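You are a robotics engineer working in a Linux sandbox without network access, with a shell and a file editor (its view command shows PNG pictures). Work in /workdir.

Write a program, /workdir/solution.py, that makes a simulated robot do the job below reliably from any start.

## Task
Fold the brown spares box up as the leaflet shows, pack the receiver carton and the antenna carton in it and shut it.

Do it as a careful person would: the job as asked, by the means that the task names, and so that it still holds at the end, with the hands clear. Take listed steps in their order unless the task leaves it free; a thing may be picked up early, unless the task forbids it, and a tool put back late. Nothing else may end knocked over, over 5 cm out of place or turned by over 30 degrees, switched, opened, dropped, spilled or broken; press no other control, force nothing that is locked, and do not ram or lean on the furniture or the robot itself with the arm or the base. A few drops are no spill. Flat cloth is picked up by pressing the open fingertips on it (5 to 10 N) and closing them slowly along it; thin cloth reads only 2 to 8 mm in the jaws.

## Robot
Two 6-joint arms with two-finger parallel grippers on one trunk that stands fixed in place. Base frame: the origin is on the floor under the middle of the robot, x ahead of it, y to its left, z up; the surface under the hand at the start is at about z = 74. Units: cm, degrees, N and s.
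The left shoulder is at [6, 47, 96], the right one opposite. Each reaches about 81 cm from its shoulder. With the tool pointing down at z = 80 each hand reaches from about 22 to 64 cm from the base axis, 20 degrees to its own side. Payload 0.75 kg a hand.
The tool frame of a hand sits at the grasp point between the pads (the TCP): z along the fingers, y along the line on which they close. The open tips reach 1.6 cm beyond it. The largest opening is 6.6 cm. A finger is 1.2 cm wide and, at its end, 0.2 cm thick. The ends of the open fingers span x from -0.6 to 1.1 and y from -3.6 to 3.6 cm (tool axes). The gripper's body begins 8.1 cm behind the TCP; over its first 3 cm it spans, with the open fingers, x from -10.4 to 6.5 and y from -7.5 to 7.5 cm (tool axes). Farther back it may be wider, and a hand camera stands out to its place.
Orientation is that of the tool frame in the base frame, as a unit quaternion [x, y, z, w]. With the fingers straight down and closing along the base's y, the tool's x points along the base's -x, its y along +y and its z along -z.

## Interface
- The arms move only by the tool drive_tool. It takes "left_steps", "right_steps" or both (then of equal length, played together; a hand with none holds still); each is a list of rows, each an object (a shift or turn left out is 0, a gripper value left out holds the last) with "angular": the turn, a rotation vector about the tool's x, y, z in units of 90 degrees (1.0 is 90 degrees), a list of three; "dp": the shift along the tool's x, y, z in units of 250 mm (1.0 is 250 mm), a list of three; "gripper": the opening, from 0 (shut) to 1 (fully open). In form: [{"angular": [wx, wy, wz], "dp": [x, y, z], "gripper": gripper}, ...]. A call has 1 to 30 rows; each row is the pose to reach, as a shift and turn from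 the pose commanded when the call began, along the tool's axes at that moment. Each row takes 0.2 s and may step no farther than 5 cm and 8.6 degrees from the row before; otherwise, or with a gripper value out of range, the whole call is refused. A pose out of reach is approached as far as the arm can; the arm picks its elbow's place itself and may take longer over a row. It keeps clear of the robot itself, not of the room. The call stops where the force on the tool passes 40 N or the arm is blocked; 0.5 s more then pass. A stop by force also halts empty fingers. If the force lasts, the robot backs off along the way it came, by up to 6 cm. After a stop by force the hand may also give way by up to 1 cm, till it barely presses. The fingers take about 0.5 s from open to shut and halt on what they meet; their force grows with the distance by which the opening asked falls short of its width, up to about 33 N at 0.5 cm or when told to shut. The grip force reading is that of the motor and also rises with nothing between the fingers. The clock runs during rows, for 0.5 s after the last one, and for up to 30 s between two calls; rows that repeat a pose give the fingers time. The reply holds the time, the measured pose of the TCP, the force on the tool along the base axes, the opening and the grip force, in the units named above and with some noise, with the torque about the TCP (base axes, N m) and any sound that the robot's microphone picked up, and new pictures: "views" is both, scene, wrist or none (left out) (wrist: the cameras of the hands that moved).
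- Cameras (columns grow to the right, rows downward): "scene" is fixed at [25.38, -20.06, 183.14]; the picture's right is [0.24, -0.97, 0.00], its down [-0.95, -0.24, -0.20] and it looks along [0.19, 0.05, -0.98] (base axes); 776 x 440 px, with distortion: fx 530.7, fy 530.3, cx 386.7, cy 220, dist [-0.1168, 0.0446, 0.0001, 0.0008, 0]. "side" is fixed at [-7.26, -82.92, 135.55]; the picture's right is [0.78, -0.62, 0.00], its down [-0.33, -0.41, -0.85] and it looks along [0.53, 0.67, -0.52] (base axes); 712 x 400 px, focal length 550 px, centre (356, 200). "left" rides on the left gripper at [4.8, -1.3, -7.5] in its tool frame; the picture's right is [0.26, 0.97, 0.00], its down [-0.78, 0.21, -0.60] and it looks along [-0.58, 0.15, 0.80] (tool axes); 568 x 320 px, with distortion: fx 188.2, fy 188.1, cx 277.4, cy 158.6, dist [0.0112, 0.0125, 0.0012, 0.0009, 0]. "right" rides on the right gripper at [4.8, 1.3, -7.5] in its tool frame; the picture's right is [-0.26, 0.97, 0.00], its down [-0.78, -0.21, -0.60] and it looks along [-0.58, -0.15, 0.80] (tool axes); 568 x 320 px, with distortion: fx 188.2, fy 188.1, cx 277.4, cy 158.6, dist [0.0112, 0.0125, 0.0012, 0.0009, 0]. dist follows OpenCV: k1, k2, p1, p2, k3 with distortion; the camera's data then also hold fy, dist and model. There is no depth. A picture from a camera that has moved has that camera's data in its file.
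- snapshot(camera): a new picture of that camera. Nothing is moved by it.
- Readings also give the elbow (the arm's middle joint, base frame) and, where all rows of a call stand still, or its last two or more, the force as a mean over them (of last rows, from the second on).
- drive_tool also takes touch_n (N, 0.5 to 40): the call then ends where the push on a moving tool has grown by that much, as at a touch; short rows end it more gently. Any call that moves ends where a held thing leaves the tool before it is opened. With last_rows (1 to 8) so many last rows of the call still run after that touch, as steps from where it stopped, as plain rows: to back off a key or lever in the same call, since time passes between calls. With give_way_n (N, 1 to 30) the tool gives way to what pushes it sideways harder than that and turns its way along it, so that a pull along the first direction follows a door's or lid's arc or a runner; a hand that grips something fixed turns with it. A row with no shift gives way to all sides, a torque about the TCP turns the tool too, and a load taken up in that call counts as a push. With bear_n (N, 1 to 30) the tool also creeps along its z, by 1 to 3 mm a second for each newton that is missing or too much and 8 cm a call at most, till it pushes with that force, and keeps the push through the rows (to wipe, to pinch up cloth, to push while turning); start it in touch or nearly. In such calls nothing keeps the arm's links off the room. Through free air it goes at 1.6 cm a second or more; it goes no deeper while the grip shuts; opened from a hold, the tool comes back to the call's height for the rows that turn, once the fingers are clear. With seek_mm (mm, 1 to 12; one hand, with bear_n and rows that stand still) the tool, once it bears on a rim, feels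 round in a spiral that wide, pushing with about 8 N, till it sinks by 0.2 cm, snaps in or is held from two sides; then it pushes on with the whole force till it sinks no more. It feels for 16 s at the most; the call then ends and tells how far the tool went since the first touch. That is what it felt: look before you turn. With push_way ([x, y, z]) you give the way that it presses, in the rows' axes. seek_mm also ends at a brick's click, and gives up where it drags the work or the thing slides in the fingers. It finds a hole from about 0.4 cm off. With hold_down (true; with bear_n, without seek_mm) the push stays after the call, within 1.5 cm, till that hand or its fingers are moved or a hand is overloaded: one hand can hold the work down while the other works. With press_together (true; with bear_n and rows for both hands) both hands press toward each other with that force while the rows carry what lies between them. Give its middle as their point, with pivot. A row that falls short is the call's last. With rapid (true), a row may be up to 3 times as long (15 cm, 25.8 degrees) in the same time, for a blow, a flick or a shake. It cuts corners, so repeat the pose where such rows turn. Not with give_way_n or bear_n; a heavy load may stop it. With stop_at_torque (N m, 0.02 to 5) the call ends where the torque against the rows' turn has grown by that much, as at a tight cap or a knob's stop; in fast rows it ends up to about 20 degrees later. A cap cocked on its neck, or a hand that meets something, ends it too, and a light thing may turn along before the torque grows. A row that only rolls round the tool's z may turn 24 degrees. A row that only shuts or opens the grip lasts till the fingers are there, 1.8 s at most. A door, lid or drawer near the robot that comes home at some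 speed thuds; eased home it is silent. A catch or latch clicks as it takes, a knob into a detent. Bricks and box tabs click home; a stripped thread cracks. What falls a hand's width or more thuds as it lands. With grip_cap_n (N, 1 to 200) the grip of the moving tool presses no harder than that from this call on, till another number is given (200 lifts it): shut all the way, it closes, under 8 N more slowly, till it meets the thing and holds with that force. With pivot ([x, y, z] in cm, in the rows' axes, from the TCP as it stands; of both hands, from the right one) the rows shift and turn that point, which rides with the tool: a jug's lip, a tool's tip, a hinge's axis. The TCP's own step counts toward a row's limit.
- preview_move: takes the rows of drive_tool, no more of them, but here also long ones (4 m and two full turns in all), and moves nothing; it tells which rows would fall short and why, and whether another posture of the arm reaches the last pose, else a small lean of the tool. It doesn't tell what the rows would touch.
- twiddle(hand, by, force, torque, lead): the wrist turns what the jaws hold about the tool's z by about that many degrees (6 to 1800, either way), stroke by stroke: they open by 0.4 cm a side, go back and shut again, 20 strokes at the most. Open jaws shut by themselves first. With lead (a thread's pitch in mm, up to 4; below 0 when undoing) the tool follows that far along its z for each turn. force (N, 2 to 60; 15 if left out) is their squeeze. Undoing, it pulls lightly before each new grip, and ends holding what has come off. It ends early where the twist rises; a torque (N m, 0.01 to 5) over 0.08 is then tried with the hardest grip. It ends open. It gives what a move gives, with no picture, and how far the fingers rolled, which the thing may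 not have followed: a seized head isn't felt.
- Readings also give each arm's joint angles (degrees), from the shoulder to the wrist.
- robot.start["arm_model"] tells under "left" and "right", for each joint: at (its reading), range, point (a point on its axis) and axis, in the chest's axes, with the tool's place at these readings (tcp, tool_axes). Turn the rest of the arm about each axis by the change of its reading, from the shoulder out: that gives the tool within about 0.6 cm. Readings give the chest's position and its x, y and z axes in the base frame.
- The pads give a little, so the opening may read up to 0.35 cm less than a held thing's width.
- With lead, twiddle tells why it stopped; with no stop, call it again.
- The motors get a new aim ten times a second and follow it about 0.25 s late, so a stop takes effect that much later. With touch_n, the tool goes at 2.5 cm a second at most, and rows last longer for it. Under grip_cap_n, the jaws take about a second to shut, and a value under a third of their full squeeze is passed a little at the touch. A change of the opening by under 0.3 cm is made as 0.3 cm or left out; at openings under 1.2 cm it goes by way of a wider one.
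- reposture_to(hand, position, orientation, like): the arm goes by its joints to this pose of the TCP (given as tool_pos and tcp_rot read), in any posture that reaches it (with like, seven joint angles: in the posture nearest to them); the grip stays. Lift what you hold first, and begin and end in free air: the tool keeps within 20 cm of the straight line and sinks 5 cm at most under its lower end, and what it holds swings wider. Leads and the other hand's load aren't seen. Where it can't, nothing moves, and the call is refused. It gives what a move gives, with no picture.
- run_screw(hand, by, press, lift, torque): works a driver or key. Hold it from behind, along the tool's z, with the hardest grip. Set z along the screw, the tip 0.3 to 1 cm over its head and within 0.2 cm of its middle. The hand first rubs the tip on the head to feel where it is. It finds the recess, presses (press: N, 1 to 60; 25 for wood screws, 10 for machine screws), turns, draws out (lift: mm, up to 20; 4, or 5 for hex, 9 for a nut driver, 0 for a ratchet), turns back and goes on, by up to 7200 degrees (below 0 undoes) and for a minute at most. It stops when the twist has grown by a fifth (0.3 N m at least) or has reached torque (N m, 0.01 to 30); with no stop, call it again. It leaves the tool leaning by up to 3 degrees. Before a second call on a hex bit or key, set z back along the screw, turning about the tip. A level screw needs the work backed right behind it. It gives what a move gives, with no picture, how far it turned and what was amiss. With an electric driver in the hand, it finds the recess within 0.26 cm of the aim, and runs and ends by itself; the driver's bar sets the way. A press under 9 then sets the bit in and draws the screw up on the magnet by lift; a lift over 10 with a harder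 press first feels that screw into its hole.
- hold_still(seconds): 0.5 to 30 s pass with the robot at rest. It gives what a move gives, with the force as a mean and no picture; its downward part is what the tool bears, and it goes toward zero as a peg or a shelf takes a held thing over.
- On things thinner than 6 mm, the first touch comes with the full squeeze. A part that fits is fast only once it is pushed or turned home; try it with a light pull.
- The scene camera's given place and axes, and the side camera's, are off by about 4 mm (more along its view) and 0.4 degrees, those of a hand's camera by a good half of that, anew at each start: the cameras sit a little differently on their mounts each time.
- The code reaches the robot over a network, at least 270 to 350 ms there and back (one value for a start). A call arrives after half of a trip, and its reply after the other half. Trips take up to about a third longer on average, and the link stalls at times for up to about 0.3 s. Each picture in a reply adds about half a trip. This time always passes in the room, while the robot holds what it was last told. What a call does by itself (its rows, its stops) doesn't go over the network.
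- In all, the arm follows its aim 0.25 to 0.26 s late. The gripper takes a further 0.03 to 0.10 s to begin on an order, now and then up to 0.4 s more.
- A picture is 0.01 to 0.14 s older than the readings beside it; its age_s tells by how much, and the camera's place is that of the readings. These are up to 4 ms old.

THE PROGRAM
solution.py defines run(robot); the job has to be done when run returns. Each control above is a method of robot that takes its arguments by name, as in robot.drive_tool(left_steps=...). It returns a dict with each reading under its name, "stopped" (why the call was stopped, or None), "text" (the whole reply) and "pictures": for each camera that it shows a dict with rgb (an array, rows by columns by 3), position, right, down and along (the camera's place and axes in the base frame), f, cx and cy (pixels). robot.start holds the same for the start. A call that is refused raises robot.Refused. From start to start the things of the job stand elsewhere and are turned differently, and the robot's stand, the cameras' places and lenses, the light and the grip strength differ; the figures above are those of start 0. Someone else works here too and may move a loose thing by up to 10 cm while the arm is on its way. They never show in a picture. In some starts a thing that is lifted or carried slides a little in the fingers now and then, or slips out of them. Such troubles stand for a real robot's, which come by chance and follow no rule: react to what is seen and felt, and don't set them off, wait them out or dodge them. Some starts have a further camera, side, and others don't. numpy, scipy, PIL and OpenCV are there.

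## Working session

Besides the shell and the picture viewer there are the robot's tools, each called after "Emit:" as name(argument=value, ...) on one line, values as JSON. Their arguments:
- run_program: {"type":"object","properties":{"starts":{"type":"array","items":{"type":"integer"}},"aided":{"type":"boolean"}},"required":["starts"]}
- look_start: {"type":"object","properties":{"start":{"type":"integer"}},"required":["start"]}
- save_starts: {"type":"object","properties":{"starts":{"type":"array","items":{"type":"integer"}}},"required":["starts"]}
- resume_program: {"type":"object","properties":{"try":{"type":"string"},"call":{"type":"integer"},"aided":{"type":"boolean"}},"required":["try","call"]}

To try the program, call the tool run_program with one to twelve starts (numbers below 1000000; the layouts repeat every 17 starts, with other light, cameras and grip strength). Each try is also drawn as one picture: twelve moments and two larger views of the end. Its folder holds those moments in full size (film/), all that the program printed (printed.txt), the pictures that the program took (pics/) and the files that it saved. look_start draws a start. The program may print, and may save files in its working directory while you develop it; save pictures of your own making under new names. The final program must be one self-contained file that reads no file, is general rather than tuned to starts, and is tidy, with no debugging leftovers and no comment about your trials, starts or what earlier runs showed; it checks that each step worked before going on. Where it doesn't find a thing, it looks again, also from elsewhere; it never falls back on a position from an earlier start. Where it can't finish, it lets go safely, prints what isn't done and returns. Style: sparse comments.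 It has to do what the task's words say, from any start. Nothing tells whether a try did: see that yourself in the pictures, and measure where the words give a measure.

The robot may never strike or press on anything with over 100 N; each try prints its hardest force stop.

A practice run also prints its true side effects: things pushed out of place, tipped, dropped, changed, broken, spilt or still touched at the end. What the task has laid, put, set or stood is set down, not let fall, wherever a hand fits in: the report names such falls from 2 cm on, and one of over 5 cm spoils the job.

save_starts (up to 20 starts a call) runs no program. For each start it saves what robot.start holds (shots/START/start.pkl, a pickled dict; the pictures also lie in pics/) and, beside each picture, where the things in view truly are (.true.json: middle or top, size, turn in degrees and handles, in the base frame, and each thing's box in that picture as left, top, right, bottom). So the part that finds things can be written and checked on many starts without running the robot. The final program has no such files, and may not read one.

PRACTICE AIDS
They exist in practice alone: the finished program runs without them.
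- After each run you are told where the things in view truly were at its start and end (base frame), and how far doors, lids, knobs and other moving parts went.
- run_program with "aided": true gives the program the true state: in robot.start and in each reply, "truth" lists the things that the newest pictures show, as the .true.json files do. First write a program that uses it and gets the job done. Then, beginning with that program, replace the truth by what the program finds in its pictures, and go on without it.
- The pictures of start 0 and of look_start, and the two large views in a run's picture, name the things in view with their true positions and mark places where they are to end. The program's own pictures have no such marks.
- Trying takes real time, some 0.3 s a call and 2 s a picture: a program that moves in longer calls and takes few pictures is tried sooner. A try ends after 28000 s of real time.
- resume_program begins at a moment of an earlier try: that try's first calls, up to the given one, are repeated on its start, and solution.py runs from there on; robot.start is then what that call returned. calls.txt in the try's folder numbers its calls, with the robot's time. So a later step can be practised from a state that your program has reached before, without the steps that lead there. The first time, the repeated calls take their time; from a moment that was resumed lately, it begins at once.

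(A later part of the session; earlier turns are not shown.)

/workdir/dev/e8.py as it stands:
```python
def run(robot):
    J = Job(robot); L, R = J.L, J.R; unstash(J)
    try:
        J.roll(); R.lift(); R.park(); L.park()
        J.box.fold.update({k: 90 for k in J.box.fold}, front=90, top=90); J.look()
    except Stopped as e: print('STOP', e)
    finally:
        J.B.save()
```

```bash
cd /workdir; cat dev/base.py dev/kin.py dev/bot.py
```

```text
import numpy as np, pickle, glob, re
from scipy.spatial.transform import Rotation as Rot, Slerp
np.set_printoptions(precision=2, suppress=True, linewidth=170)
SH = {'left': np.array([6., 47, 96]), 'right': np.array([6., -47, 96])}
def unit(v):
    v = np.asarray(v, float); return v / np.linalg.norm(v)
def rz(a): return Rot.from_euler('z', a, degrees=True).as_matrix()
def rot(ax, a): return Rot.from_rotvec(unit(ax) * np.radians(a)).as_matrix()
def frame(z, y):
    z = unit(z); y = unit(np.asarray(y, float) - np.dot(y, z) * z)
    return np.column_stack([np.cross(y, z), y, z])
DOWN = frame([0, 0, -1], [0, 1, 0])
def rvec(R): return np.degrees(Rot.from_matrix(R).as_rotvec())
X, Y, Z = np.eye(3)
def sd(a): return np.sin(np.radians(a))
def cd(a): return np.cos(np.radians(a))
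def td(a): return np.tan(np.radians(a))
LIM = np.array([[-175, 175], [-104, 70], [2, 178], [-175, 175], [-105, 126], [-175, 175.]])
L1, L2, L3, BEND = 30.594, 30.0, 20.0, 11.31
def rx(a): return rot([1, 0, 0], a)
def ry(a): return rot([0, 1, 0], a)
SGN = {'left': -1, 'right': 1}
FLANGE = np.array([[0, 0, 1.], [0, 1, 0], [-1, 0, 0]])
def fk(h, q, links=False):
    s = SGN[h]; W = rz(s * q[0])
    elbow = SH[h] + W @ ry(q[1] + BEND) @ [0, 0, L1]
    F = W @ ry(q[1] + q[2] - 90); wrist = elbow + F[:, 0] * L2
    R = F @ rx(s * q[3]) @ ry(q[4]) @ rx(s * q[5]) @ FLANGE
    return (elbow, wrist) if links else (wrist + R[:, 2] * L3, R)
def ik(h, p, R):
    s = SGN[h]; d = p - R[:, 2] * L3 - SH[h]; n = np.linalg.norm(d)
    az = np.degrees(np.arctan2(d[1], d[0])); n = min(n, L1 + L2 - 1e-6)
    a = np.degrees(np.arccos((L1 ** 2 + n * n - L2 ** 2) / (2 * L1 * n)))
    b = np.degrees(np.arccos((n * n - L1 ** 2 - L2 ** 2) / (2 * L1 * L2)))
    q1 = np.degrees(np.arctan2(np.hypot(d[0], d[1]), d[2])) - a - BEND; q2 = b + BEND
    M = (rz(az) @ ry(q1 + q2 - 90)).T @ R @ FLANGE.T
    q4 = np.degrees(np.arccos(np.clip(M[0, 0], -1, 1)))
    q3 = np.degrees(np.arctan2(M[1, 0], -M[2, 0])); q5 = np.degrees(np.arctan2(M[0, 1], M[0, 2]))
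    return np.array([s * az, q1, q2, s * q3, q4, s * q5])
def jac(h, q):
    p, R = fk(h, q); J = np.zeros((6, 6))
    for j in range(6):
        d = np.zeros(6); d[j] = 0.01
        p2, R2 = fk(h, q + d)
        J[:3, j] = (p2 - p) / 100 / np.radians(0.01); J[3:, j] = rvec(R2 @ R.T) / 0.01
    return J
PLAY = np.array([.2, .52, .46, .25, .12, .2])
STIFF = np.array([73, 250, 220, 75, 95, 16.])
class Stopped(Exception): pass
class Bot:
    """Moves the arms in true coordinates: joint errors, play and give are allowed for."""
    def __init__(s, robot):
        s.robot = robot; s.last = dict(robot.start); s.log = []
        s.dq = {h: np.zeros(6) for h in SH}
        s.side = {h: np.zeros(6) for h in SH}
        s.cmd, s.aim = {}, {}
        for h in SH: s.settle(h)
        s.keep('start', {}, robot.start)
    def keep(s, name, args, r):
        d = {k: v for k, v in r.items() if k != 'pictures'}
        d['cams'] = {c: {k: v for k, v in p.items() if k != 'rgb'} for c, p in (r.get('pictures') or {}).items()}
        s.log.append((name, args, d, dict(s.cmd), dict(s.aim), dict(s.dq)))
    def save(s): pickle.dump(s.log, open('log.pkl', 'wb'))
    def read(s, h):
        return np.array(s.last[h + '_tool_pos'], float), Rot.from_quat(s.last[h + '_tcp_rot']).as_matrix()
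    def pose(s, h): return fk(h, ik(h, *s.read(h)) + s.dq[h])
    def settle(s, h): s.cmd[h] = s.read(h); s.aim[h] = s.pose(h) + (np.zeros(3),)
    def correct(s, h, dq):
        s.aim[h] = fk(h, ik(h, *s.aim[h][:2]) + dq - s.dq[h]) + s.aim[h][2:]; s.dq[h] = dq
    def call(s, name, **kw):
        r = getattr(s.robot, name)(**kw); s.last.update(r)
        s.keep(name, kw, r)
        return r
    def dense(s, h, way, v, w, df):
        p0, R0, F0 = s.aim[h]; out = []
        for p, R, *more in way:
            o = more[0] if more else {}
            p = np.asarray(p, float); rv = rvec(R0.T @ R); F = np.asarray(o.get('F', (0, 0, 0)), float)
            n = o.get('n') or max(1, int(np.ceil(max(np.linalg.norm(p - p0) / o.get('v', v), np.linalg.norm(rv) / w, np.linalg.norm(F - F0) / df))))
            for i in range(1, n + 1):
                out.append((p0 + (p - p0) * i / n, R0 @ Rot.from_rotvec(np.radians(rv) * i / n).as_matrix(), F0 + (F - F0) * i / n, o.get('g')))
            p0, R0, F0 = p, R, F
        return out
    def order(s, h, p, R, F):
        p0, R0, F0 = s.aim[h]; q0 = ik(h, p0, R0); q = ik(h, p, R); J = jac(h, q)[:3]
        dq = q - q0; dt = J.T @ (F - F0)
        s.side[h] = np.clip(s.side[h] + dq / 0.15 + np.degrees(dt / STIFF) / 0.3 * (np.abs(dq) < 0.1), -1, 1)
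        s.aim[h] = (p, R, F)
        return fk(h, q - s.dq[h] + PLAY * s.side[h] + np.degrees(J.T @ F / STIFF))
    def go(s, v=3.0, w=6.0, df=4.0, hold=0, left=None, right=None, free=False, carry=False, **kw):
        P = {h: s.dense(h, way, v, w, df) for h, way in (('left', left), ('right', right)) if way}
        n = max(len(x) for x in P.values()) + hold
        for h in P: P[h] += [P[h][-1]] * (n - len(P[h]))
        k = 0
        while k < n:
            args = dict(kw)
            for h in P:
                p0, R0 = s.cmd[h]; rows = []
                for p, R, F, g in P[h][k:k + 24]:
                    p, R = s.order(h, p, R, F)
                    row = {'dp': (R0.T @ (p - p0) / 25).tolist(), 'angular': (rvec(R0.T @ R) / 90).tolist()}
                    if g is not None: row['gripper'] = float(g)
                    rows.append(row)
                args[h + '_steps'] = rows; s.cmd[h] = (p, R)
            r = s.call('drive_tool', **args)
            odd = [l for l in r['text'].split('\n') if 'reach' in l or 'sound' in l or 'heard' in l]
            if odd: print(f'  [{len(s.log) - 1}] NOTE', odd)
            if r['stopped']:
                for h in P: s.settle(h)
                if carry or 'left the tool' not in r['stopped']: raise Stopped(r['stopped'])
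                k += int(re.search(r'row (\d+)', r['stopped'] + ' row 24')[1]); print('  left the tool')
            else: k += 24
        for h in P:
            if free is True or free == h:
                s.cmd[h] = fk(h, ik(h, *s.cmd[h]) + 0.8 * (ik(h, *s.pose(h)) - ik(h, *s.aim[h][:2])))
        return r
```

```bash
cd /workdir; cat dev/hand.py dev/aid.py st.py e8.py
```

```text
OPEN = 6.6
def lean(ax, ay, jaw): return frame([-td(ax), -td(ay), -1], [jaw[0], jaw[1], 0])
def reachable(h, p, R, spare=1.0):
    q = ik(h, p, R)
    return np.linalg.norm(p - 20 * R[:, 2] - SH[h]) < 58.5 - spare and np.all((q > LIM[:, 0] + 4) & (q < LIM[:, 1] - 4))
class Hand:
    """One hand, with places given for a fingertip (k: -1 or 1, 0 between them) in the box's frame."""
    def __init__(s, job, h): s.job, s.B, s.h = job, job.B, h
    @property
    def w(s): return s.B.last[s.h + '_grip_width']
    def tip(s, k=0):
        p, R = s.B.pose(s.h); box = s.job.box
        return box.R.T @ (p + R @ [0.4, k * s.w / 2, 1.6] - box.c)
    def at(s, P, R, k=0, w=None, grip=None, F=(0, 0, 0), box=None, **o):
        box = box or s.job.box; R = box.R @ R
        if grip is not None: o['g'] = grip / OPEN
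        if w is None: w = s.w if grip is None else grip
        return box.W(*P) - R @ [0.4, k * w / 2, 1.6], R, {**o, 'F': box.R @ np.array(F, float)}
    def go(s, *way, **kw): return s.B.go(**{s.h: list(way)}, **kw)
    def travel(s, p, R, o={}, z=88):
        p0, R0, _ = s.B.aim[s.h]; up = lambda p: np.append(p[:2], max(p[2], z))
        qa, qb = ik(s.h, up(p0), R0), ik(s.h, up(p), R)
        n = int(max(np.linalg.norm(up(p) - up(p0)) / 6, np.abs(qb - qa).max() / 10)) + 1
        way = [(up(p0), R0)] + [fk(s.h, qa + (qb - qa) * i / n) for i in range(1, n + 1)]
        way = [(up(a), b) for a, b in way]
        way[-1] += (o,)
        s.go(*way, (p, R), hold=2, free=True)
    def land(s, P, R, k=0, force=2):
        s.go(s.at(np.add(P, 1.0 * Z), R, k), v=1, hold=2, free=True)
        s.go(s.at(np.add(P, 0.6 * Z), R, k), v=.2, hold=2, free=True)
        s.go(s.at(np.add(P, -0.3 * Z), R, k), v=.4, hold=1)
        s.B.aim[s.h] = s.B.pose(s.h) + (-3 * Z,)
        s.go(s.at(s.tip(k), R, k, F=-force * Z), hold=1)
    def hold(s, P, R, w=1.5, force=15):
        s.travel(*s.at(np.add(P, 8 * Z), R, grip=w)); s.land(P, R, force=force)
    def lift(s, dz=2):
        p, R = s.B.pose(s.h); s.go((p, R), (p + dz * Z, s.B.aim[s.h][1]), v=1)
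    def park(s): s.travel(np.array([28, 42 if s.h == 'left' else -46, 102.]), DOWN if s.h == 'left' else DOWN)
SHORT = {'right side': ('side', 1), 'left side': ('side', -1), 'right front ear': ('ear', 1, -1), 'right back ear': ('ear', 1, 1), 'left front ear': ('ear', -1, -1), 'left back ear': ('ear', -1, 1),
         'front wall': 'front', 'wall top': 'top', 'inner wall': 'inner', 'back wall': 'back', 'lid': 'lid', 'right lid wing': ('wing', 1), 'left lid wing': ('wing', -1), 'lid flap': 'flap'}
def nick(k): return k[:3] if isinstance(k, str) else k[0][0].upper() + 'NF'[k[1] < 0] + ('' if len(k) < 3 else 'bf'[k[2] < 0])
def true_state(r):
    T = {t['name']: t for t in r.get('truth', [])}
    return T.get('brown spares box'), {SHORT[n[17:]]: t['now'] for n, t in T.items() if 'now' in t and n[17:] in SHORT}, T
def tell(J, tag=''):
    b, f, _ = true_state(J.B.last)
    print(f'[{len(J.B.log)-1}]', tag, '|', *((*b['centre'][:2], b['yaw'] % 360, f"t{b['tilt']}" if b['tilt'] else '') if b else ()), ' '.join(f'{nick(k)}={a:.0f}' for k, a in f.items() if abs(a) > 1.5))
def peek(J, cam, tag=''):
    J.B.call('snapshot', camera=cam); tell(J, tag)
def stash(J):
    J.B.log[-1][2]['state'] = pickle.dumps((J.B.cmd, J.B.aim, J.B.dq, J.B.side, J.eyes.error, vars(J.box), J.edge))
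def unstash(J):
    i, state, last = STATE; J.B.log *= i + 1; J.B.last.update(last)
    J.B.cmd, J.B.aim, J.B.dq, J.B.side, J.eyes.error, b, J.edge = pickle.loads(state); J.box = Blank(**b)cat: st.py: No such file or directory
cat: e8.py: No such file or directory
```

```bash
cd /workdir; cat dev/st.py dev/e8.py dev/vis.py dev/eyes.py
```

```text
WORK_Y = -8
class Job:
    def __init__(s, robot):
        s.B = Bot(robot); s.eyes = Eyes(s.B); s.L, s.R = Hand(s, 'left'), Hand(s, 'right')
        s.box = Blank(40, -12, 180); s.edge = 23
    def find_blank(s):
        s.L.park(); s.R.park(); v = s.eyes.take('scene')
        s.box, score = search_box(v, s.box, np.arange(0, 360, 3), 45)
        s.box, share = fit_box([v], s.box); s.edge = table_edge(Map(v))
        tell(s, f'found {s.box.x:.2f} {s.box.y:.2f} {s.box.yaw:.1f} {score:.2f} {share:.2f} edge {s.edge}')
    def look(s, tag='', cams=('scene',), wide=True):
        views = [s.eyes.take(c) for c in cams]
        b, score = search_box(views[0], s.box, s.box.yaw + np.arange(-12, 13, 3), 12) if wide else (s.box, 0)
        s.box, share = fit_box(views, b)
        tell(s, f'{tag} {s.box.x:.2f} {s.box.y:.2f} {s.box.yaw:.1f} {score:.2f} {share:.2f}'); stash(s)
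        if share < 0.15: raise Stopped('lost')
    def survey(s, H, keys, P, R):
        H.travel(*H.at(P, R, grip=OPEN)); v = s.eyes.take(H.h); true = true_state(s.B.last)[1]
        s.box, share = fit_box([v], s.box); out = ''
        for k in keys:
            a, score = crease_angle([v], s.box, k, np.arange(0, 150, 1.5)); s.box.fold[k] = true.get(k, a)
            out += f' {nick(k)}={a:.0f}({score:.2f})'
        tell(s, f'survey {s.box.x:.2f} {s.box.y:.2f} {s.box.yaw:.1f} {share:.2f}{out}'); stash(s)
    def calibrate(s, hands):
        views = [s.eyes.take('scene')]
        for H in hands:
            for jaw, x, y in (((1, 0), 0, 10), ((0, -1), 4, 12), ((-1, 0), 0, 4)):
                for ax, ay, z in ((-22, 0, 10), (22, -22, 15), (0, 25, 12)):
                    if H is s.L: ay -= 15
                    for k in np.arange(0, 1.01, 0.1):
                        p, R, o = H.at((x, y - 12 * (H is s.L), z), lean(ax, ay, jaw), grip=OPEN)
                        p[:2] += k * 20 * unit(SH[H.h][:2] + [20, 0] - p[:2]); p[0] = max(p[0], 31)
                        if reachable(H.h, p, R):
                            H.travel(p, R, o, z=90); views.append(s.eyes.take(H.h)); break
            H.park()
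        s.box = s.eyes.calibrate(views, s.box)
        tell(s, f'{s.box.x:.2f} {s.box.y:.2f} {s.box.yaw:.1f}'); stash(s)
    def slide(s, x, y):
        H = s.R; R = lean(0, 10, (0, -1)); H.hold((0, 3, CARD), R, 1.5, 8)
        P = H.tip(); s.box.x, s.box.y = x, y
        for _ in range(2): H.go(H.at(P, R, F=-8 * Z), v=1.2, hold=2, free=True)
        H.lift(); H.park(); s.look('slid')
    def square(s, x, y):
        grips = [(s.L, (0, -11.5, CARD), lean(0, -25, (0, -1))), (s.R, (0, 19, CARD), lean(0, 10, (0, -1)))]
        for H, P, R in grips: H.hold(P, R, 1.5, 7)
        b = s.box; steps = [Blank(b.x, b.y, a) for a in np.linspace(b.yaw, 180, 8)] + [Blank(x, y, 180)]
        s.B.go(**{H.h: [H.at(H.tip(), R, F=-7 * Z, box=b, n=2 if b is not steps[-1] else 10) for b in steps] for H, P, R in grips}, hold=2)
        s.box = Blank(x, y, 180, b.fold)
        for H, P, R in grips: H.lift(); H.park()
        s.look('square')
    def pinch(s, H, edge, out, jaw, span, top=42):
        out = np.array([*out, 0.]); k = np.sign(np.dot(out[:2], jaw)); axis = np.cross(out, Z)
        w = min(span + 0.9, OPEN); ori = lambda a: rot(axis, a - np.degrees(0.33 / w)) @ lean(0, 0, jaw)
        P = np.array([*edge, CARD]) - (w - 0.3) * out; N = -19 * Z - 4 * out
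        H.travel(*H.at(P + 7 * Z, ori(0), -k, grip=w)); H.land(P, ori(0), -k, 19)
        P = H.tip(-k)
        H.go(H.at(P, ori(0), -k, w - 0.35, grip=w - 1.05, F=N), hold=4, grip_cap_n=11)
        log = []
        for a in np.arange(6, top + 1, 6):
            P[2] = H.tip(-k)[2]; r = H.go(H.at(P, ori(a), -k, H.w, grip=w - 1.4 if a == 30 else None, F=N), w=3, hold=1, grip_cap_n=11 if a < 24 else 8)
            log.append((H.w, r[H.h + '_grasp_force']))
            if r[H.h + '_grasp_force'] < 1.5: break
        peek(s, H.h, f' rolled {H.tip(-k)} {log}')
        P = H.tip(-k)
        H.go(H.at(P, ori(a), -k, F=-3 * Z, n=3), H.at(P + 0.6 * Z, ori(a), -k, grip=OPEN, n=2), hold=1, grip_cap_n=200)
        H.go(H.at(P + 3 * Z - out, ori(a - 10), -k), H.at(P + 7 * Z, ori(0), -k), v=1.5)
    def side(s, u, wait):
        H = s.R; jaw = (-1, 0); k = -u; R = lean(0, 15, jaw); y = 3; a0 = 17
        s.L.hold((0, -6, CARD), lean(0, -35, (1, 0)), force=18)
        def way(a):
            r = 5.7 if a < 90 else 4.4; drop = 1.3 * (a < 90)
            return (u * (8.15 + r * cd(a) + .15 * sd(a)), y, 0.15 + r * sd(a) - .15 * cd(a) - drop)
        H.travel(*H.at((u * 14.6, y, 7), R, k, grip=OPEN))
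        H.go(H.at((u * 14.6, y, 0.6), R, k), v=1.5, hold=2, free=True)
        H.go(H.at(way(a0), R, k, F=-5 * u * X), v=.5, hold=2)
        H.go(*[H.at(way(a), R, k, F=-5 * u * X) for a in (30, 45, 60)], v=.6, hold=1); peek(s, H.h, f'carry {H.tip(k)}')
        H.go(H.at(way(80), R, k), H.at(way(90), R, k), H.at(way(105), R, k), v=1, hold=1, free=True)
        s.box.fold['side', u] = 92; s.look(f'mid {H.tip(k)}', (H.h, 'scene'), False)
        H.go(H.at(way(120), R, k), v=1, hold=1, free=True)
        for a in (133, 133): H.go(H.at(way(a), R, k), hold=2, free=True)
        s.B.call('hold_still', seconds=wait)
        peek(s, H.h, f'over {H.tip(k)}')
        H.go(*[H.at(way(a), R, k) for a in (120, 105, 90)], H.at((u * 10.7, y, 4.8), R, k), H.at((u * 10.7, y, 8), R, k), v=1.5)
        s.box.fold['side', u] = 76; s.L.lift(); s.L.park(); H.park(); s.look('rest')
    def ear(s, H, u, v):
        R = lean(0, 40 * v, (v, 0)); side = s.box.fold['side', u]
        def way(a, off=0.45, t=0.9):
            r = np.interp(a, [90, 148], [5.2, 4.6])
            e = r * cd(a) + off * sd(a); n = r * sd(a) - off * cd(a)
            return np.array([u * (8.15 + t * cd(side) - n * sd(side)), v * (8.35 + e), max(1.1, 0.15 + t * sd(side) + n * cd(side))])
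        P = way(0, 2.4)
        H.travel(*H.at(P + 7 * Z, R, grip=0)); H.go(H.at(P, R), v=1.5, hold=1, free=True)
        H.go(*[H.at(way(a), R) for a in range(0, 46, 15)], v=1, hold=1, free=True); peek(s, 'scene', f'ear {H.tip() - way(45)}')
        H.go(*[H.at(way(a), R) for a in range(60, 136, 15)], v=1, hold=1, free=True)
        H.go(H.at(way(146), R), hold=3, free=True); peek(s, H.h, f'ear {H.tip() - way(146)}')
        H.go(*[H.at(way(a), R) for a in (130, 115, 100, 85, 70, 60)], H.at(way(60) + 6 * Z, R), v=1.5); s.box.fold['ear', u, v] = 84
    def brace(s):
        H = s.R; R = lean(0, 60, (1, 0)); P = np.array([0, 4.2, 6.0])
        H.travel(*H.at(P + 5 * Z, R, grip=OPEN)); H.go(H.at(P + 1.5 * Z, R), v=1, hold=2, free=True)
        for z, w, f in ((5.6, 6.6, 3), (5.2, 6.6, 6), (4.9, 5.8, 7), (4.6, 5.0, 8), (4.3, 4.2, 10), (4.3, 3.6, 14)):
            r = H.go(H.at((0, 4.2, z), R, grip=w, F=-f * Z, n=3), hold=2); peek(s, H.h, f'braced {H.tip()} {H.w} {r["right_grasp_force"]}')
        peek(s, 'left'); stash(s)
    def chain(s, a, b, c, d=4.4):
        P = np.array([0, -8.7, 0.15])
        for r, t in ((5.68, a), (0.72, a + b), (d, a + b + c), (0.15, a + b + c - 90)): P += r * np.array([0, -cd(t), sd(t)])
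        return P
    def front(s):
        H = s.L; jaw = (0, -1); k = -1; way = s.chain; R = lean(0, -50, jaw)
        s.R.hold((0, 3, CARD), lean(0, 25, (-1, 0)), 0, 12)
        H.travel(*H.at((0, -22, 7), R, k, grip=0)); H.go(H.at((0, -22, 0.7), R, k), v=1.5, hold=2, free=True)
        H.go(H.at((0, -19.3, 0.7), R, k), *[H.at(way(*a), R, k) for a in ((15, 3, 20), (30, 4, 22), (45, 5, 23), (65, 6, 24), (82, 6, 24))], v=.8, hold=1, free=True); peek(s, H.h, 'up')
        H.go(*[H.at(way(*a), R, k) for a in ((65, 3, 18), (45, 0, 14), (30, 0, 14))], v=1.5, hold=1, free=True)
        s.R.lift(8); peek(s, H.h, 'rest'); stash(s)
    def roll(s):
        H = s.L; jaw = (0, -1); k = -1; way = s.chain; R = lean(0, -42, jaw)
        s.brace()
        H.go(H.at(way(42, 0, 14, 2.8), R, k, grip=0), H.at(way(55, 3, 18, 2.8), R, k, grip=0), H.at(way(62, 4, 20, 2.8), R, k, grip=6, n=8), *[H.at(way(*a, 2.8), R, k, grip=6) for a in ((75, 6, 24), (89, 9, 28))], v=.8, hold=1, free=True); peek(s, H.h, 'up')
        for a, b, c, d, tilt in ((90, 25, 36, 2.8, 42), (90, 50, 40, 2.8, 40), (89, 72, 47, 2.8, 25), (89, 82, 62, 3, 12), (89, 82, 82, 3.5, 3)):
            P = way(a, b, c, d); w = ((P[1] + 8.7) * sd(a) + (P[2] - 0.15) * cd(a) + 0.3) / sd(a + tilt); R = lean(0, -tilt, jaw)
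            r = H.go(H.at(P, R, k, grip=min(w, 6) if a + b + c > 175 else 6, n=6), hold=1); peek(s, H.h, f'{a} {H.tip(k) - P} {H.w} {r["left_grasp_force"]}')
        P = np.array([0, -8.34, 2.2]); R = lean(0, 0, jaw)
        r = H.go(H.at(P, R, grip=0), hold=4, grip_cap_n=10); peek(s, H.h, f'shut {H.w} {H.tip()}'); stash(s)
        H.go(H.at(H.tip(), R, grip=2.4), hold=3, grip_cap_n=200); peek(s, H.h, f'open {H.w}'); H.lift(6)
def table_edge(M):
    bare = np.mean((M.warm & (M.lum > -0.4))[:, 80:-80], 1)
    return GRID[np.argmax(bare > 0.35), 0, 0]
def run(robot):
    J = Job(robot); L, R = J.L, J.R; unstash(J)
    try:
        J.roll(); R.lift(); R.park(); L.park()
        J.box.fold.update({k: 90 for k in J.box.fold}, front=90, top=90); J.look()
    except Stopped as e: print('STOP', e)
    finally:
        J.B.save()
import cv2
from scipy.ndimage import map_coordinates
TABLE, CARD = 74.0, 0.3
def mirror(poly, u, v=1): return [(u * x, v * y) for x, y in poly]
def band(w0, y0, w1, y1): return [(w0, y0), (w1, y1), (-w1, y1), (-w0, y0)]
# Flat blank: name -> (parent, outline); an outline's last and first corner span its crease.
PANELS = {'base': (None, band(8.15, -8.7, 8.15, 8.65)),
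          'front': ('base', band(8.15, -8.7, 8.15, -14.38)), 'top': ('front', band(7.75, -14.38, 7.75, -15.1)),
          'inner': ('top', band(7.75, -15.1, 7.5, -20.6)), 'back': ('base', band(8.15, 8.65, 8.15, 14.36)),
          'lid': ('back', band(7.7, 14.36, 7.7, 30.7)), 'flap': ('lid', band(7.2, 30.7, 6.1, 35.6))}
for u in (1, -1):
    PANELS['side', u] = 'base', mirror([(8.15, -8.35), (13.85, -8.35), (13.85, 8.35), (8.15, 8.35)], u)
    PANELS['wing', u] = 'lid', mirror([(7.7, 15.1), (9.7, 16.2), (11.4, 18.3), (12.6, 20.4), (12.6, 28.1), (7.7, 29.9)], u)
    for v in (1, -1):
        PANELS['ear', u, v] = ('side', u), mirror([(8.45, 8.35), (8.45, 14.3), (12.7, 14.3), (13.65, 12.3), (13.65, 8.35)], u, v)
def rim(poly):
    """Per edge of a convex outline: start, end and outward normal."""
    a = np.array([(*c, 0.) for c in poly]); b = np.roll(a, -1, 0)
    n = np.cross(b - a, Z); n /= np.linalg.norm(n, axis=1)[:, None]
    return a, b, n * np.sign(np.sum(n * (a - a.mean(0)), 1))[:, None]
RIMS = {k: rim(poly) for k, (_, poly) in PANELS.items()}
def covers(k, Q, margin=0):
    a, _, n = RIMS[k]
    return np.all(Q @ n.T - np.sum(a * n, 1) < margin, -1)
def rim_points(k, step, creases):
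    """Place, direction and outward normal of points round a panel, with or without its creases."""
    out = []
    for a, b, n in zip(*RIMS[k]):
        m = int(np.linalg.norm(b - a) / step)
        P = a + (b - a) * ((np.arange(m) + 0.5) / max(m, 1))[:, None]
        if not creases: P = P[~np.any([covers(j, P + 0.05 * n, 0.01) for j in PANELS if j != k], 0)]
        if k == 'inner' and n[1] < -0.9: P[(abs(P[:, 0]) > 2.9) & (abs(P[:, 0]) < 6), 1] -= 0.3
        out += [(p, unit(b - a), n) for p in P]
    return np.array(out).reshape(-1, 3, 3)
BORDERS = {k: rim_points(k, 0.6, True) for k in PANELS}
CUTS = {k: rim_points(k, 0.2, False) for k in PANELS}
class Blank:
    """The box's place on the table and the angles of its creases."""
    def __init__(s, x, y, yaw, fold=None): s.x, s.y, s.yaw, s.fold = x, y, yaw, dict(fold or {})
    @property
    def c(s): return np.array([s.x, s.y, TABLE])
    @property
    def R(s): return rz(s.yaw)
    def W(s, *p): return s.c + s.R @ np.array(p, float)
    def frames(s):
        F = {'base': (s.R, s.c + CARD / 2 * Z)}
        for k, (parent, _) in PANELS.items():
            if parent:
                a, _, n = RIMS[k]; R, t = F[parent]
                H = rot(np.cross(Z, n[-1]), s.fold.get(k, 0))
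                F[k] = R @ H, t + R @ (a[0] - H @ a[0])
        return F
    def depth(s, eye, P, F, skip=None):
        """For the rays from the eye through P: the nearest panel's distance, with P at 1."""
        best = np.full(len(P), np.inf)
        for k, (R, t) in F.items():
            if k == skip: continue
            e, d = R.T @ (eye - t), (P - eye) @ R
            m = -e[2] / np.where(abs(d[:, 2]) < 1e-9, 1e-9, d[:, 2])
            best = np.where((m > 0) & (m < best) & covers(k, e + m[:, None] * d), m, best)
        return best
    def outline(s, eye, panels=PANELS, clear=0.6):
        """Points (panel, flat place, along, outward) of the edges that are seen against the table."""
        F = s.frames(); out = []
        for k in panels:
            R, t = F[k]; P, T, N = BORDERS[k].transpose(1, 0, 2)
            ray = P - R.T @ (eye - t); side = np.cross(ray, T)
            side *= np.sign(np.sum(side * N, 1))[:, None] / np.linalg.norm(side, axis=1)[:, None]
            P = P + np.sign(side[:, 2:]) * Z * CARD / 2
            seen = np.all([np.isinf(s.depth(eye, (P + d * side) @ R.T + t, F, k)) for d in (0.1, clear)], 0)
            out += [(k, P[seen], T[seen], side[seen])]
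        return out
    def place(s, edges):
        F = s.frames()
        return [np.vstack([e[i] @ F[e[0]][0].T + (F[e[0]][1] if i == 1 else 0) for e in edges]) for i in (1, 2, 3)]
class View:
    def __init__(s, pic):
        s.rgb = np.asarray(pic['rgb'])[..., :3].astype(np.float32)
        s.p = np.array(pic['position'], float)
        s.R = Rot.from_matrix(np.column_stack([pic['right'], pic['down'], pic['along']])).as_matrix()
        s.f = np.array([pic['f'], pic.get('fy', pic['f'])]); s.c = np.array([pic['cx'], pic['cy']])
        s.dist = np.zeros(5) if pic.get('dist') is None else np.array(pic['dist'], float)
        s.lum = np.log(cv2.GaussianBlur(s.rgb[..., 0] + s.rgb[..., 1], (0, 0), 0.7) + 20)
        s.dim = np.percentile(s.lum, 75) - 0.95
    def project(s, P, p=None, R=None):
        Q = (P - (s.p if p is None else p)) @ (s.R if R is None else R)
        z = np.maximum(Q[..., 2], 0.3 * np.linalg.norm(Q, axis=-1)); x, y = Q[..., 0] / z, Q[..., 1] / z
        k1, k2, p1, p2, k3 = s.dist; r = x * x + y * y; k = 1 + r * (k1 + r * (k2 + r * k3))
        x, y = x * k + 2 * p1 * x * y + p2 * (r + 2 * x * x), y * k + p1 * (r + 2 * y * y) + 2 * p2 * x * y
        return np.stack([x, y], -1) * s.f + s.c
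    def sample(s, img, uv):
        return map_coordinates(img, [uv[..., 1], uv[..., 0]], order=1, cval=np.nan)
    def normals(s, P, T, N):
        uv = s.project(P); t = s.project(P + 0.05 * T) - uv; t /= np.linalg.norm(t, axis=1)[:, None] + 1e-9
        n = t[:, ::-1] * [1, -1]
        return uv, t, n * np.sign(np.sum(n * (s.project(P + 0.05 * N) - uv), 1))[:, None]
    def find_edges(s, P, T, N, reach):
        """Where the picture steps from card to brighter table near each point: pixel, normal, found."""
        uv, t, n = s.normals(P, T, N); d = np.arange(-reach - 3, reach + 3.1, 0.5)
        line = uv[:, None] + d[:, None] * n[:, None]
        L = np.mean([s.sample(s.lum, line + a * t[:, None]) for a in (-1.5, 0, 1.5)], 0)
        rise = np.nan_to_num(L[:, 8:-4] - L[:, 4:-8]); lo, hi = L[:, :-12], L[:, 12:]
        rise[~((hi - lo > 0.02) & (lo > s.dim))] = 0
        i = np.clip(np.argmax(np.minimum(rise, 0.25) + 0.1 * rise - 0.03 * abs(d[6:-6]) / reach, 1), 1, rise.shape[1] - 2)
        a, b, c = (rise[np.arange(len(i)), i + j] for j in (-1, 0, 1))
        shift = d[6:-6][i] + 0.25 * np.clip((a - c) / np.minimum(a - 2 * b + c, -1e-6), -2, 2)
        return uv + shift[:, None] * n, n, (b > 0.035) & (a > 0) & (c > 0)
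def solve(residual, x, prior, scale, rounds=4):
    """Robust Gauss-Newton; prior holds each unknown's spread about zero."""
    for _ in range(rounds):
        r = residual(x); J = np.column_stack([(residual(x + 1e-3 * e) - r) / 1e-3 for e in np.eye(len(x))])
        w = 1 / (1 + (r / scale) ** 2) ** 2
        x = x - np.linalg.solve(J.T @ (J * w[:, None]) + np.diag(1 / prior ** 2), J.T @ (w * r) + x / prior ** 2)
    return x, residual(x)
def turn(v): return Rot.from_rotvec(np.radians(v)).as_matrix()
def aim_camera(view, box, search=8):
    """Corrects the view's pose till the known blank lies where it is seen; returns the points that fit."""
    P, T, N = box.place(box.outline(view.p)); R0 = view.R
    if search:
        blur = cv2.GaussianBlur(view.lum, (0, 0), 2); best = -1
        uv, t, n = view.normals(P, T, N)
        for a in np.arange(-search, search + 0.1, 1):
            for b in np.arange(-search, search + 0.1, 1):
                for c in (-search / 2, 0, search / 2):
                    R = R0 @ turn([a, b, c]); uv = view.project(P, R=R)
                    step = np.nan_to_num(view.sample(blur, uv + 3 * n) - view.sample(blur, uv - 3 * n))
                    score = np.sum(np.clip(step, -0.12, 0.12) * (abs(step) < 0.6))
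                    if score > best: best, view.R = score, R
    for reach in (8, 6, 4, 3, 2):
        P, T, N = box.place(box.outline(view.p))
        uv, n, ok = view.find_edges(P, T, N, reach); P, uv, n = P[ok], uv[ok], n[ok]
        x, r = solve(lambda x: np.sum((view.project(P, view.p + x[:3], view.R @ turn(x[3:])) - uv) * n, 1),
                     np.zeros(6), np.array([1, 1, 1, 3, 3, 3.]), reach / 2)
        view.p, view.R = view.p + x[:3], view.R @ turn(x[3:])
    ok = abs(r) < 1.2
    return P[ok], uv[ok], n[ok], r[ok]
STEP = 0.25
GRID = np.stack(np.meshgrid(np.arange(0, 85, STEP), np.arange(-70, 65, STEP), TABLE, indexing='ij'), -1)[:, :, 0]
def cell(P): return (np.asarray(P)[..., :2] - GRID[0, 0, :2]) / STEP
class Map:
    """A picture laid out on the table's plane, in colours relative to the wood's."""
    def __init__(s, view, height=0):
        uv = view.project(GRID + height * Z).astype(np.float32)
        rgb = cv2.remap(cv2.GaussianBlur(view.rgb, (0, 0), 0.7), uv[..., 0], uv[..., 1], cv2.INTER_LINEAR)
        s.seen = rgb.sum(-1) > 0; L = np.log(rgb + 8)
        C = np.stack([np.log(rgb[..., 0] + rgb[..., 1] + 20), L[..., 0] - L[..., 1], L[..., 1] - L[..., 2]], -1)
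        pool = C[s.seen & (abs(GRID[..., 0] - 42) < 12) & (abs(GRID[..., 1]) < 50)]
        s.lum, s.red, s.yellow = (C - np.median(pool[pool[:, 0] >= np.percentile(pool[:, 0], 65)], 0)).transpose(2, 0, 1)
        s.warm = s.seen & (abs(s.red) < 0.2) & (abs(s.yellow) < 0.2) & (s.lum > -0.8)
def search_box(view, box, yaws, reach):
    """The box's place, within reach of where it was, at which its outline meets the most edges."""
    M = Map(view); L = cv2.GaussianBlur(M.lum, (0, 0), 1.6)
    G = np.stack(np.gradient(L), -1); size = np.linalg.norm(G, axis=-1, keepdims=True)
    G = (G / np.maximum(size, 0.03) * cv2.erode(M.warm.astype(np.uint8), np.ones((7, 7)))[..., None]).astype(np.float32)
    near = np.linalg.norm(GRID - box.c, axis=-1) < reach; found = []
    for yaw in yaws:
        b = Blank(box.x, box.y, yaw, box.fold); P, T, N = b.place(b.outline(view.p))
        flat = lambda P: view.p + (P - view.p) * ((TABLE - view.p[2]) / (P[:, 2] - view.p[2]))[:, None]
        n = np.cross(flat(P + T) - flat(P), Z); n *= (np.sign(np.sum(n * (flat(P + 0.1 * N) - flat(P)), 1)) / np.linalg.norm(n, axis=1))[:, None]
        ij = np.round((flat(P) - b.c)[:, :2] / STEP).astype(int); r = np.abs(ij).max()
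        K = np.zeros((2 * r + 1, 2 * r + 1, 2), np.float32); K[ij[:, 0] + r, ij[:, 1] + r] = n[:, :2]
        S = near * sum(cv2.filter2D(G[..., i], -1, K[..., i], borderType=cv2.BORDER_CONSTANT) for i in (0, 1))
        i = np.unravel_index(np.argmax(S), S.shape); found.append((S[i] / len(P), *GRID[i][:2], yaw))
    score, x, y, yaw = max(found)
    return Blank(x, y, yaw, box.fold), score
def fit_box(views, box, creases=(), reaches=(5, 3, 2)):
    """Refines the box's place and the named creases on the views; also gives the share of the outline that fits."""
    for reach in reaches:
        seen = []; total = 0
        for v in views:
            edges = box.outline(v.p); uv, n, ok = v.find_edges(*box.place(edges), reach)
            seen.append((v, edges, uv, n, ok)); total += len(ok)
        def moved(x): return Blank(box.x + x[0], box.y + x[1], box.yaw + x[2], {**box.fold, **{k: box.fold.get(k, 0) + a for k, a in zip(creases, x[3:])}})
        def residual(x):
            b = moved(x)
            return np.concatenate([np.sum((v.project(b.place(e)[0]) - uv) * n, 1)[ok] for v, e, uv, n, ok in seen])
        x, r = solve(residual, np.zeros(3 + len(creases)), np.array([1, 1, 2] + [5.] * len(creases)), reach / 2, 3)
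        box = moved(x)
    return box, np.sum(abs(r) < 1) / total
def dark_line(views, box, k):
    """How well a panel's cut edges lie on the dark line that the card's flutes show."""
    F = box.frames(); R, t = F[k]; P, T, N = CUTS[k].transpose(1, 0, 2) @ R.T; P = P + t; found = []
    for v in views:
        ray = (v.p - P) / np.linalg.norm(v.p - P, axis=1)[:, None]
        uv, _, n = v.normals(P, T, np.cross(ray, T) + 1e-6)
        width = np.maximum(0.3 * v.f[0] / np.linalg.norm(v.p - P, axis=1), 2)[:, None]
        a, b, c = (v.sample(v.lum, uv + j * width * n) for j in (-1, 0, 1)); sides = np.minimum(a, c)
        ok = (np.sum(ray * N, 1) > 0.35) & (box.depth(v.p, P, F, k) > 0.99) & (sides > v.dim)
        found += list(np.clip(sides - b, -0.1, 0.4)[ok])
    return np.sum(found) / (len(found) + 12)
def crease_angle(views, box, k, angles):
    scores = [dark_line(views, Blank(box.x, box.y, box.yaw, {**box.fold, k: a}), k) for a in angles]
    return angles[np.argmax(scores)], max(scores)
SPREAD = {'scene': [.4] * 6, 'left': [.2] * 3 + [.25] * 3 + [1.5, 1, 1, 3, 3, 3]}
SPREAD['right'] = SPREAD['left']
class Eyes:
    """The cameras, with the errors of their mounts and of the arms' joints."""
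    def __init__(s, bot):
        s.bot = bot; s.error = {c: np.zeros(len(p)) for c, p in SPREAD.items()}; s.marks = []; s.places = []
    def placed(s, v, e):
        if v.cam == 'scene': return v.given[0] + e[:3], v.given[1] @ turn(e[3:])
        p, R = fk(v.cam, v.q + e[6:])
        return p + R @ (v.given[0] + e[:3]), R @ turn(e[3:6]) @ v.given[1]
    def take(s, cam):
        v = View(s.bot.call('snapshot', camera=cam)['pictures'][cam]); v.cam = cam; v.given = v.p, v.R
        if cam != 'scene':
            p, R = s.bot.read(cam); v.q = ik(cam, p, R); v.given = R.T @ (v.p - p), R.T @ v.R
        v.p, v.R = s.placed(v, s.error[cam])
        return v
    def calibrate(s, views, box):
        """Fits the errors to these views of the flat blank, and to earlier ones; returns the blank's place."""
        marks = []; s.places.append([box.x, box.y, box.yaw]); i = len(s.places) - 1
        for v in views:
            P, uv, n, r = aim_camera(v, box, 0 if v.cam == 'scene' else 3 if s.error[v.cam].any() else 8)
            if len(r) > 45: marks.append((v, i, (P - box.c) @ box.R, uv, n))
        s.adjust(s.marks + marks, 6)
        box = Blank(*s.places[i]); marks = []
        for v in views:
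            v.p, v.R = s.placed(v, s.error[v.cam])
            P, T, N = box.place(box.outline(v.p)); uv, n, ok = v.find_edges(P, T, N, 3)
            marks.append((v, i, (P[ok] - box.c) @ box.R, uv[ok], n[ok]))
        s.marks += marks; r = s.adjust(s.marks, 1.2)
        for h in SH: s.bot.correct(h, s.error[h][6:])
        print('calibrated', [len(m[2]) for m in marks], np.mean(abs(r) < 1).round(2), *s.error.values(), sep='\n  ')
        return Blank(*s.places[i])
    def adjust(s, marks, scale):
        def unpack(x): return dict(zip(SPREAD, np.split(x[:30], [6, 18]))), start + x[30:].reshape(-1, 3)
        def residual(x):
            error, places = unpack(x); out = []
            for v, i, P, uv, n in marks:
                b = Blank(*places[i])
                out.append(np.sum((v.project(P @ b.R.T + b.c, *s.placed(v, error[v.cam])) - uv) * n, 1))
            return np.concatenate(out) / 2
        start = np.array(s.places)
        x, r = solve(residual, np.concatenate([*s.error.values(), 0 * start.ravel()]),
                     np.concatenate([*SPREAD.values(), 3 + 0 * start.ravel()]), scale / 2, 6)
        s.error, places = unpack(x); s.places = list(places)
        return 2 * r
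```

```bash
cd /workdir; ls runs/034_start10 runs/034_start10/film; cat runs/034_start10/printed.txt | tail -40; cat shots/10/pics/*scene*.true.json | head -c 5000; ls shots/10/pics start0/pics
```

```text
runs/034_start10:
calls.txt
film
film.png
log.pkl
pics
printed.txt
solution.py

runs/034_start10/film:
00_683s.png
01_683s.png
02_720s.png
03_720s.png
04_720s.png
05_760s.png
06_760s.png
07_799s.png
08_799s.png
09_799s.png
10_799s.png
11_799s.png
[295] braced [-0.19  4.25  5.55] 6.58 0.1 | 39.3 -2.1 176.0  inn=16 ENb=80 EFb=79 fro=39 SN=73 ENf=79 SF=75 EFf=81
[297] braced [-0.51  4.23  5.42] 6.51 0.0 | 39.3 -2.1 176.0  inn=16 EFb=80 ENb=81 fro=39 SF=75 SN=76 ENf=79 EFf=81
[299] braced [-0.55  4.17  5.25] 5.71 0.0 | 39.3 -2.1 176.0  inn=16 EFb=80 ENb=81 fro=39 SF=77 SN=79 ENf=79 EFf=81
[301] braced [-0.49  4.16  5.  ] 4.86 0.1 | 39.3 -2.0 176.0  inn=16 EFb=80 ENb=81 fro=39 SF=80 SN=82 ENf=79 EFf=81
[303] braced [-0.48  4.14  4.72] 3.98 0.0 | 39.3 -2.0 176.0  inn=16 EFb=81 ENb=81 fro=36 SF=84 SN=86 ENf=80 EFf=81
[305] braced [-0.49  4.2   4.44] 3.36 0.0 | 39.3 -2.0 176.0  inn=16 EFb=80 ENb=80 fro=33 SF=87 SN=89 ENf=84 EFf=81
[306]  | 39.3 -2.0 176.0  inn=16 EFb=80 ENb=80 fro=33 SF=87 SN=89 ENf=84 EFf=81
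[308] up | 39.3 -2.0 176.0 t1 top=8 inn=24 fro=90 EFb=80 ENb=80 EFf=90 ENf=90 SF=87 SN=89
[310] 90 [-0.52 -0.33  0.13] 5.95 0.1 | 39.4 -2.0 176.0 t1 top=27 inn=34 fro=90 EFf=90 EFb=79 ENb=80 ENf=90 SF=87 SN=89
[312] 90 [-0.55 -0.13  0.35] 4.78 0.6 | 39.4 -2.0 176.0  top=50 inn=34 fro=90 EFf=90 ENf=90 EFb=78 ENb=79 SF=88 SN=89
  left the tool
[315] 89 [-0.57  0.01  0.52] 3.98 0.1 | 39.4 -2.1 176.0  top=72 inn=36 fro=90 EFf=90 ENf=90 EFb=77 ENb=79 SF=88 SN=88
  left the tool
[318] 89 [-0.53  0.19  0.83] 2.86 0.5 | 39.4 -2.4 176.0  top=95 inn=35 fro=90 EFf=90 ENf=90 EFb=77 ENb=79 SF=90 SN=90
  left the tool
[321] 89 [-0.49  0.25  0.97] 1.98 3.0 | 39.3 -2.5 177.0  top=98 fro=90 inn=59 EFf=90 ENf=90 EFb=77 ENb=79 SF=90 SN=90
[323] shut 1.89 [-0.48 -7.71  3.34] | 39.3 -2.5 177.0  top=98 inn=61 fro=90 EFf=90 ENf=90 EFb=77 ENb=79 SF=90 SN=90
[325] open 2.46 | 39.4 -2.2 177.0 t1 top=96 inn=56 fro=89 EFf=90 ENf=90 EFb=77 ENb=79 SF=90 SN=90
[331]  49.32 -9.23 176.0 0.15 0.30 | 28.3 37.6 181.0 t33 top=82 fro=87 inn=44 EFf=89 ENf=89 SF=89 SN=89 EFb=75 ENb=77 bac=2 lid=2
{"time_s": 0.0, "things": [{"name": "brown spares box", "centre": [40.5, 1.8, 74.1], "size": [16.3, 17.3, 0.3], "yaw": 164.0, "tilt": 0, "foot_top_z": [74.0, 74.3], "box": [372, 188, 443, 285]}, {"name": "receiver carton", "centre": [33.3, 29.1, 74.8], "size": [9.2, 5.2, 1.6], "yaw": -5.0, "tilt": 0, "foot_top_z": [74.0, 75.6], "box": [288, 179, 330, 222]}, {"name": "brown spares box inside", "top": [40.5, 1.6, 74.3], "size": [13.6, 13.6], "yaw": 164.0}, {"name": "antenna carton", "centre": [49.5, 30.0, 74.8], "size": [12.0, 4.2, 1.6], "yaw": -103.0, "tilt": 0, "foot_top_z": [74.0, 75.6], "box": [321, 126, 366, 170]}, {"name": "brown spares box back wall", "centre": [37.4, -9.3, 74.1], "moves": "turns", "axis": [-0.96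, 0.28, 0.0], "pivot": [38.1, -6.6, 74.1], "now": -0.0, "shut_open": [90.0, 0.0], "box": [422, 265, 471, 304]}, {"name": "brown spares box right back ear", "centre": [26.9, -6.0, 74.1], "handles": [[26.6, -8.3, 74.1]], "moves": "turns", "axis": [-0.96, 0.28, 0.0], "pivot": [27.6, -3.2, 74.1], "now": 0.0, "shut_open": [90.0, 0.0], "box": [404, 285, 439, 317]}, {"name": "brown spares box right side", "centre": [29.9, 4.8, 74.1], "moves": "turns", "axis": [0.28, 0.96, 0.0], "pivot": [32.7, 4.0, 74.1], "now": -0.0, "shut_open": [90.0, 0.0], "box": [355, 231, 421, 300]}, {"name": "brown spares box left back ear", "centre": [48.0, -12.1, 74.1], "handles": [[46.3, -14.0, 74.1]], "moves": "turns", "axis": [-0.96, 0.28, 0.0], "pivot": [48.9, -9.3, 74.1], "now": 0.0, "shut_open": [90.0, 0.0], "box": [487, 223, 503, 251]}, {"name": "brown spares box left side", "centre": [51.1, -1.3, 74.1], "moves": "turns", "axis": [-0.28, -0.96, 0.0], "pivot": [48.4, -0.5, 74.1], "now": -0.0, "shut_open": [90.0, 0.0], "box": [423, 174, 489, 223]}, {"name": "brown spares box lid", "centre": [34.3, -19.9, 74.1], "moves": "turns", "axis": [-0.96, 0.28, 0.0], "pivot": [36.6, -12.0, 74.1], "now": 0.0, "shut_open": [90.0, 0.0], "box": [441, 276, 540, 357]}, {"name": "brown spares box right lid wing", "centre": [24.7, -17.5, 74.1], "handles": [[22.5, -18.3, 74.1]], "moves": "turns", "axis": [0.28, 0.96, 0.0], "pivot": [26.9, -17.8, 74.1], "now": 0.0, "shut_open": [90.0, 0.0], "box": [439, 303, 492, 364]}, {"name": "brown spares box front wall", "centre": [43.7, 12.8, 74.1], "moves": "turns", "axis": [0.96, -0.28, 0.0], "pivot": [42.9, 10.1, 74.1], "now": -0.0, "shut_open": [90.0, 0.0], "box": [355, 171, 422, 230]}, {"name": "brown spares box right front ear", "centre": [33.1, 15.6, 74.1], "handles": [[34.1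, 17.7, 74.1]], "moves": "turns", "axis": [0.96, -0.28, 0.0], "pivot": [32.2, 12.8, 74.1], "now": -0.0, "shut_open": [90.0, 0.0], "box": [342, 215, 372, 246]}, {"name": "brown spares box wall top", "centre": [44.6, 15.9, 74.1], "moves": "turns", "axis": [0.96, -0.28, 0.0], "pivot": [44.5, 15.6, 74.1], "now": -0.0, "shut_open": [90.0, 0.0], "box": [355, 171, 405, 212]}, {"name": "brown spares box left lid wing", "centre": [43.8, -23.0, 74.1], "handles": [[45.2, -24.8, 74.1]], "moves": "turns", "axis": [-0.28, -0.96, 0.0], "pivot": [41.7, -22.0, 74.1], "now": 0.0, "shut_open": [90.0, 0.0], "box": [497, 256, 546, 307]}, {"name": "brown spares box left front ear", "centre": [54.2, 9.5, 74.1], "handles": [[53.8, 12.0, 74.1]], "moves": "turns", "axis": [0.96, -0.28, 0.0], "pivot": [53.5, 6.7, 74.1], "now": -0.0, "shut_open": [90.0, 0.0], "box": [408, 161, 440, 187]}]}shots/10/pics:
000_left.json
000_left.png
000_left.true.json
000_right.json
000_right.png
000_right.true.json
000_scene.json
000_scene.png
000_scene.true.json
000_side.json
000_side.png
000_side.true.json

start0/pics:
000_left.json
000_left.png
000_right.json
000_right.png
000_scene.json
000_scene.png
000_side.json
000_side.png
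```

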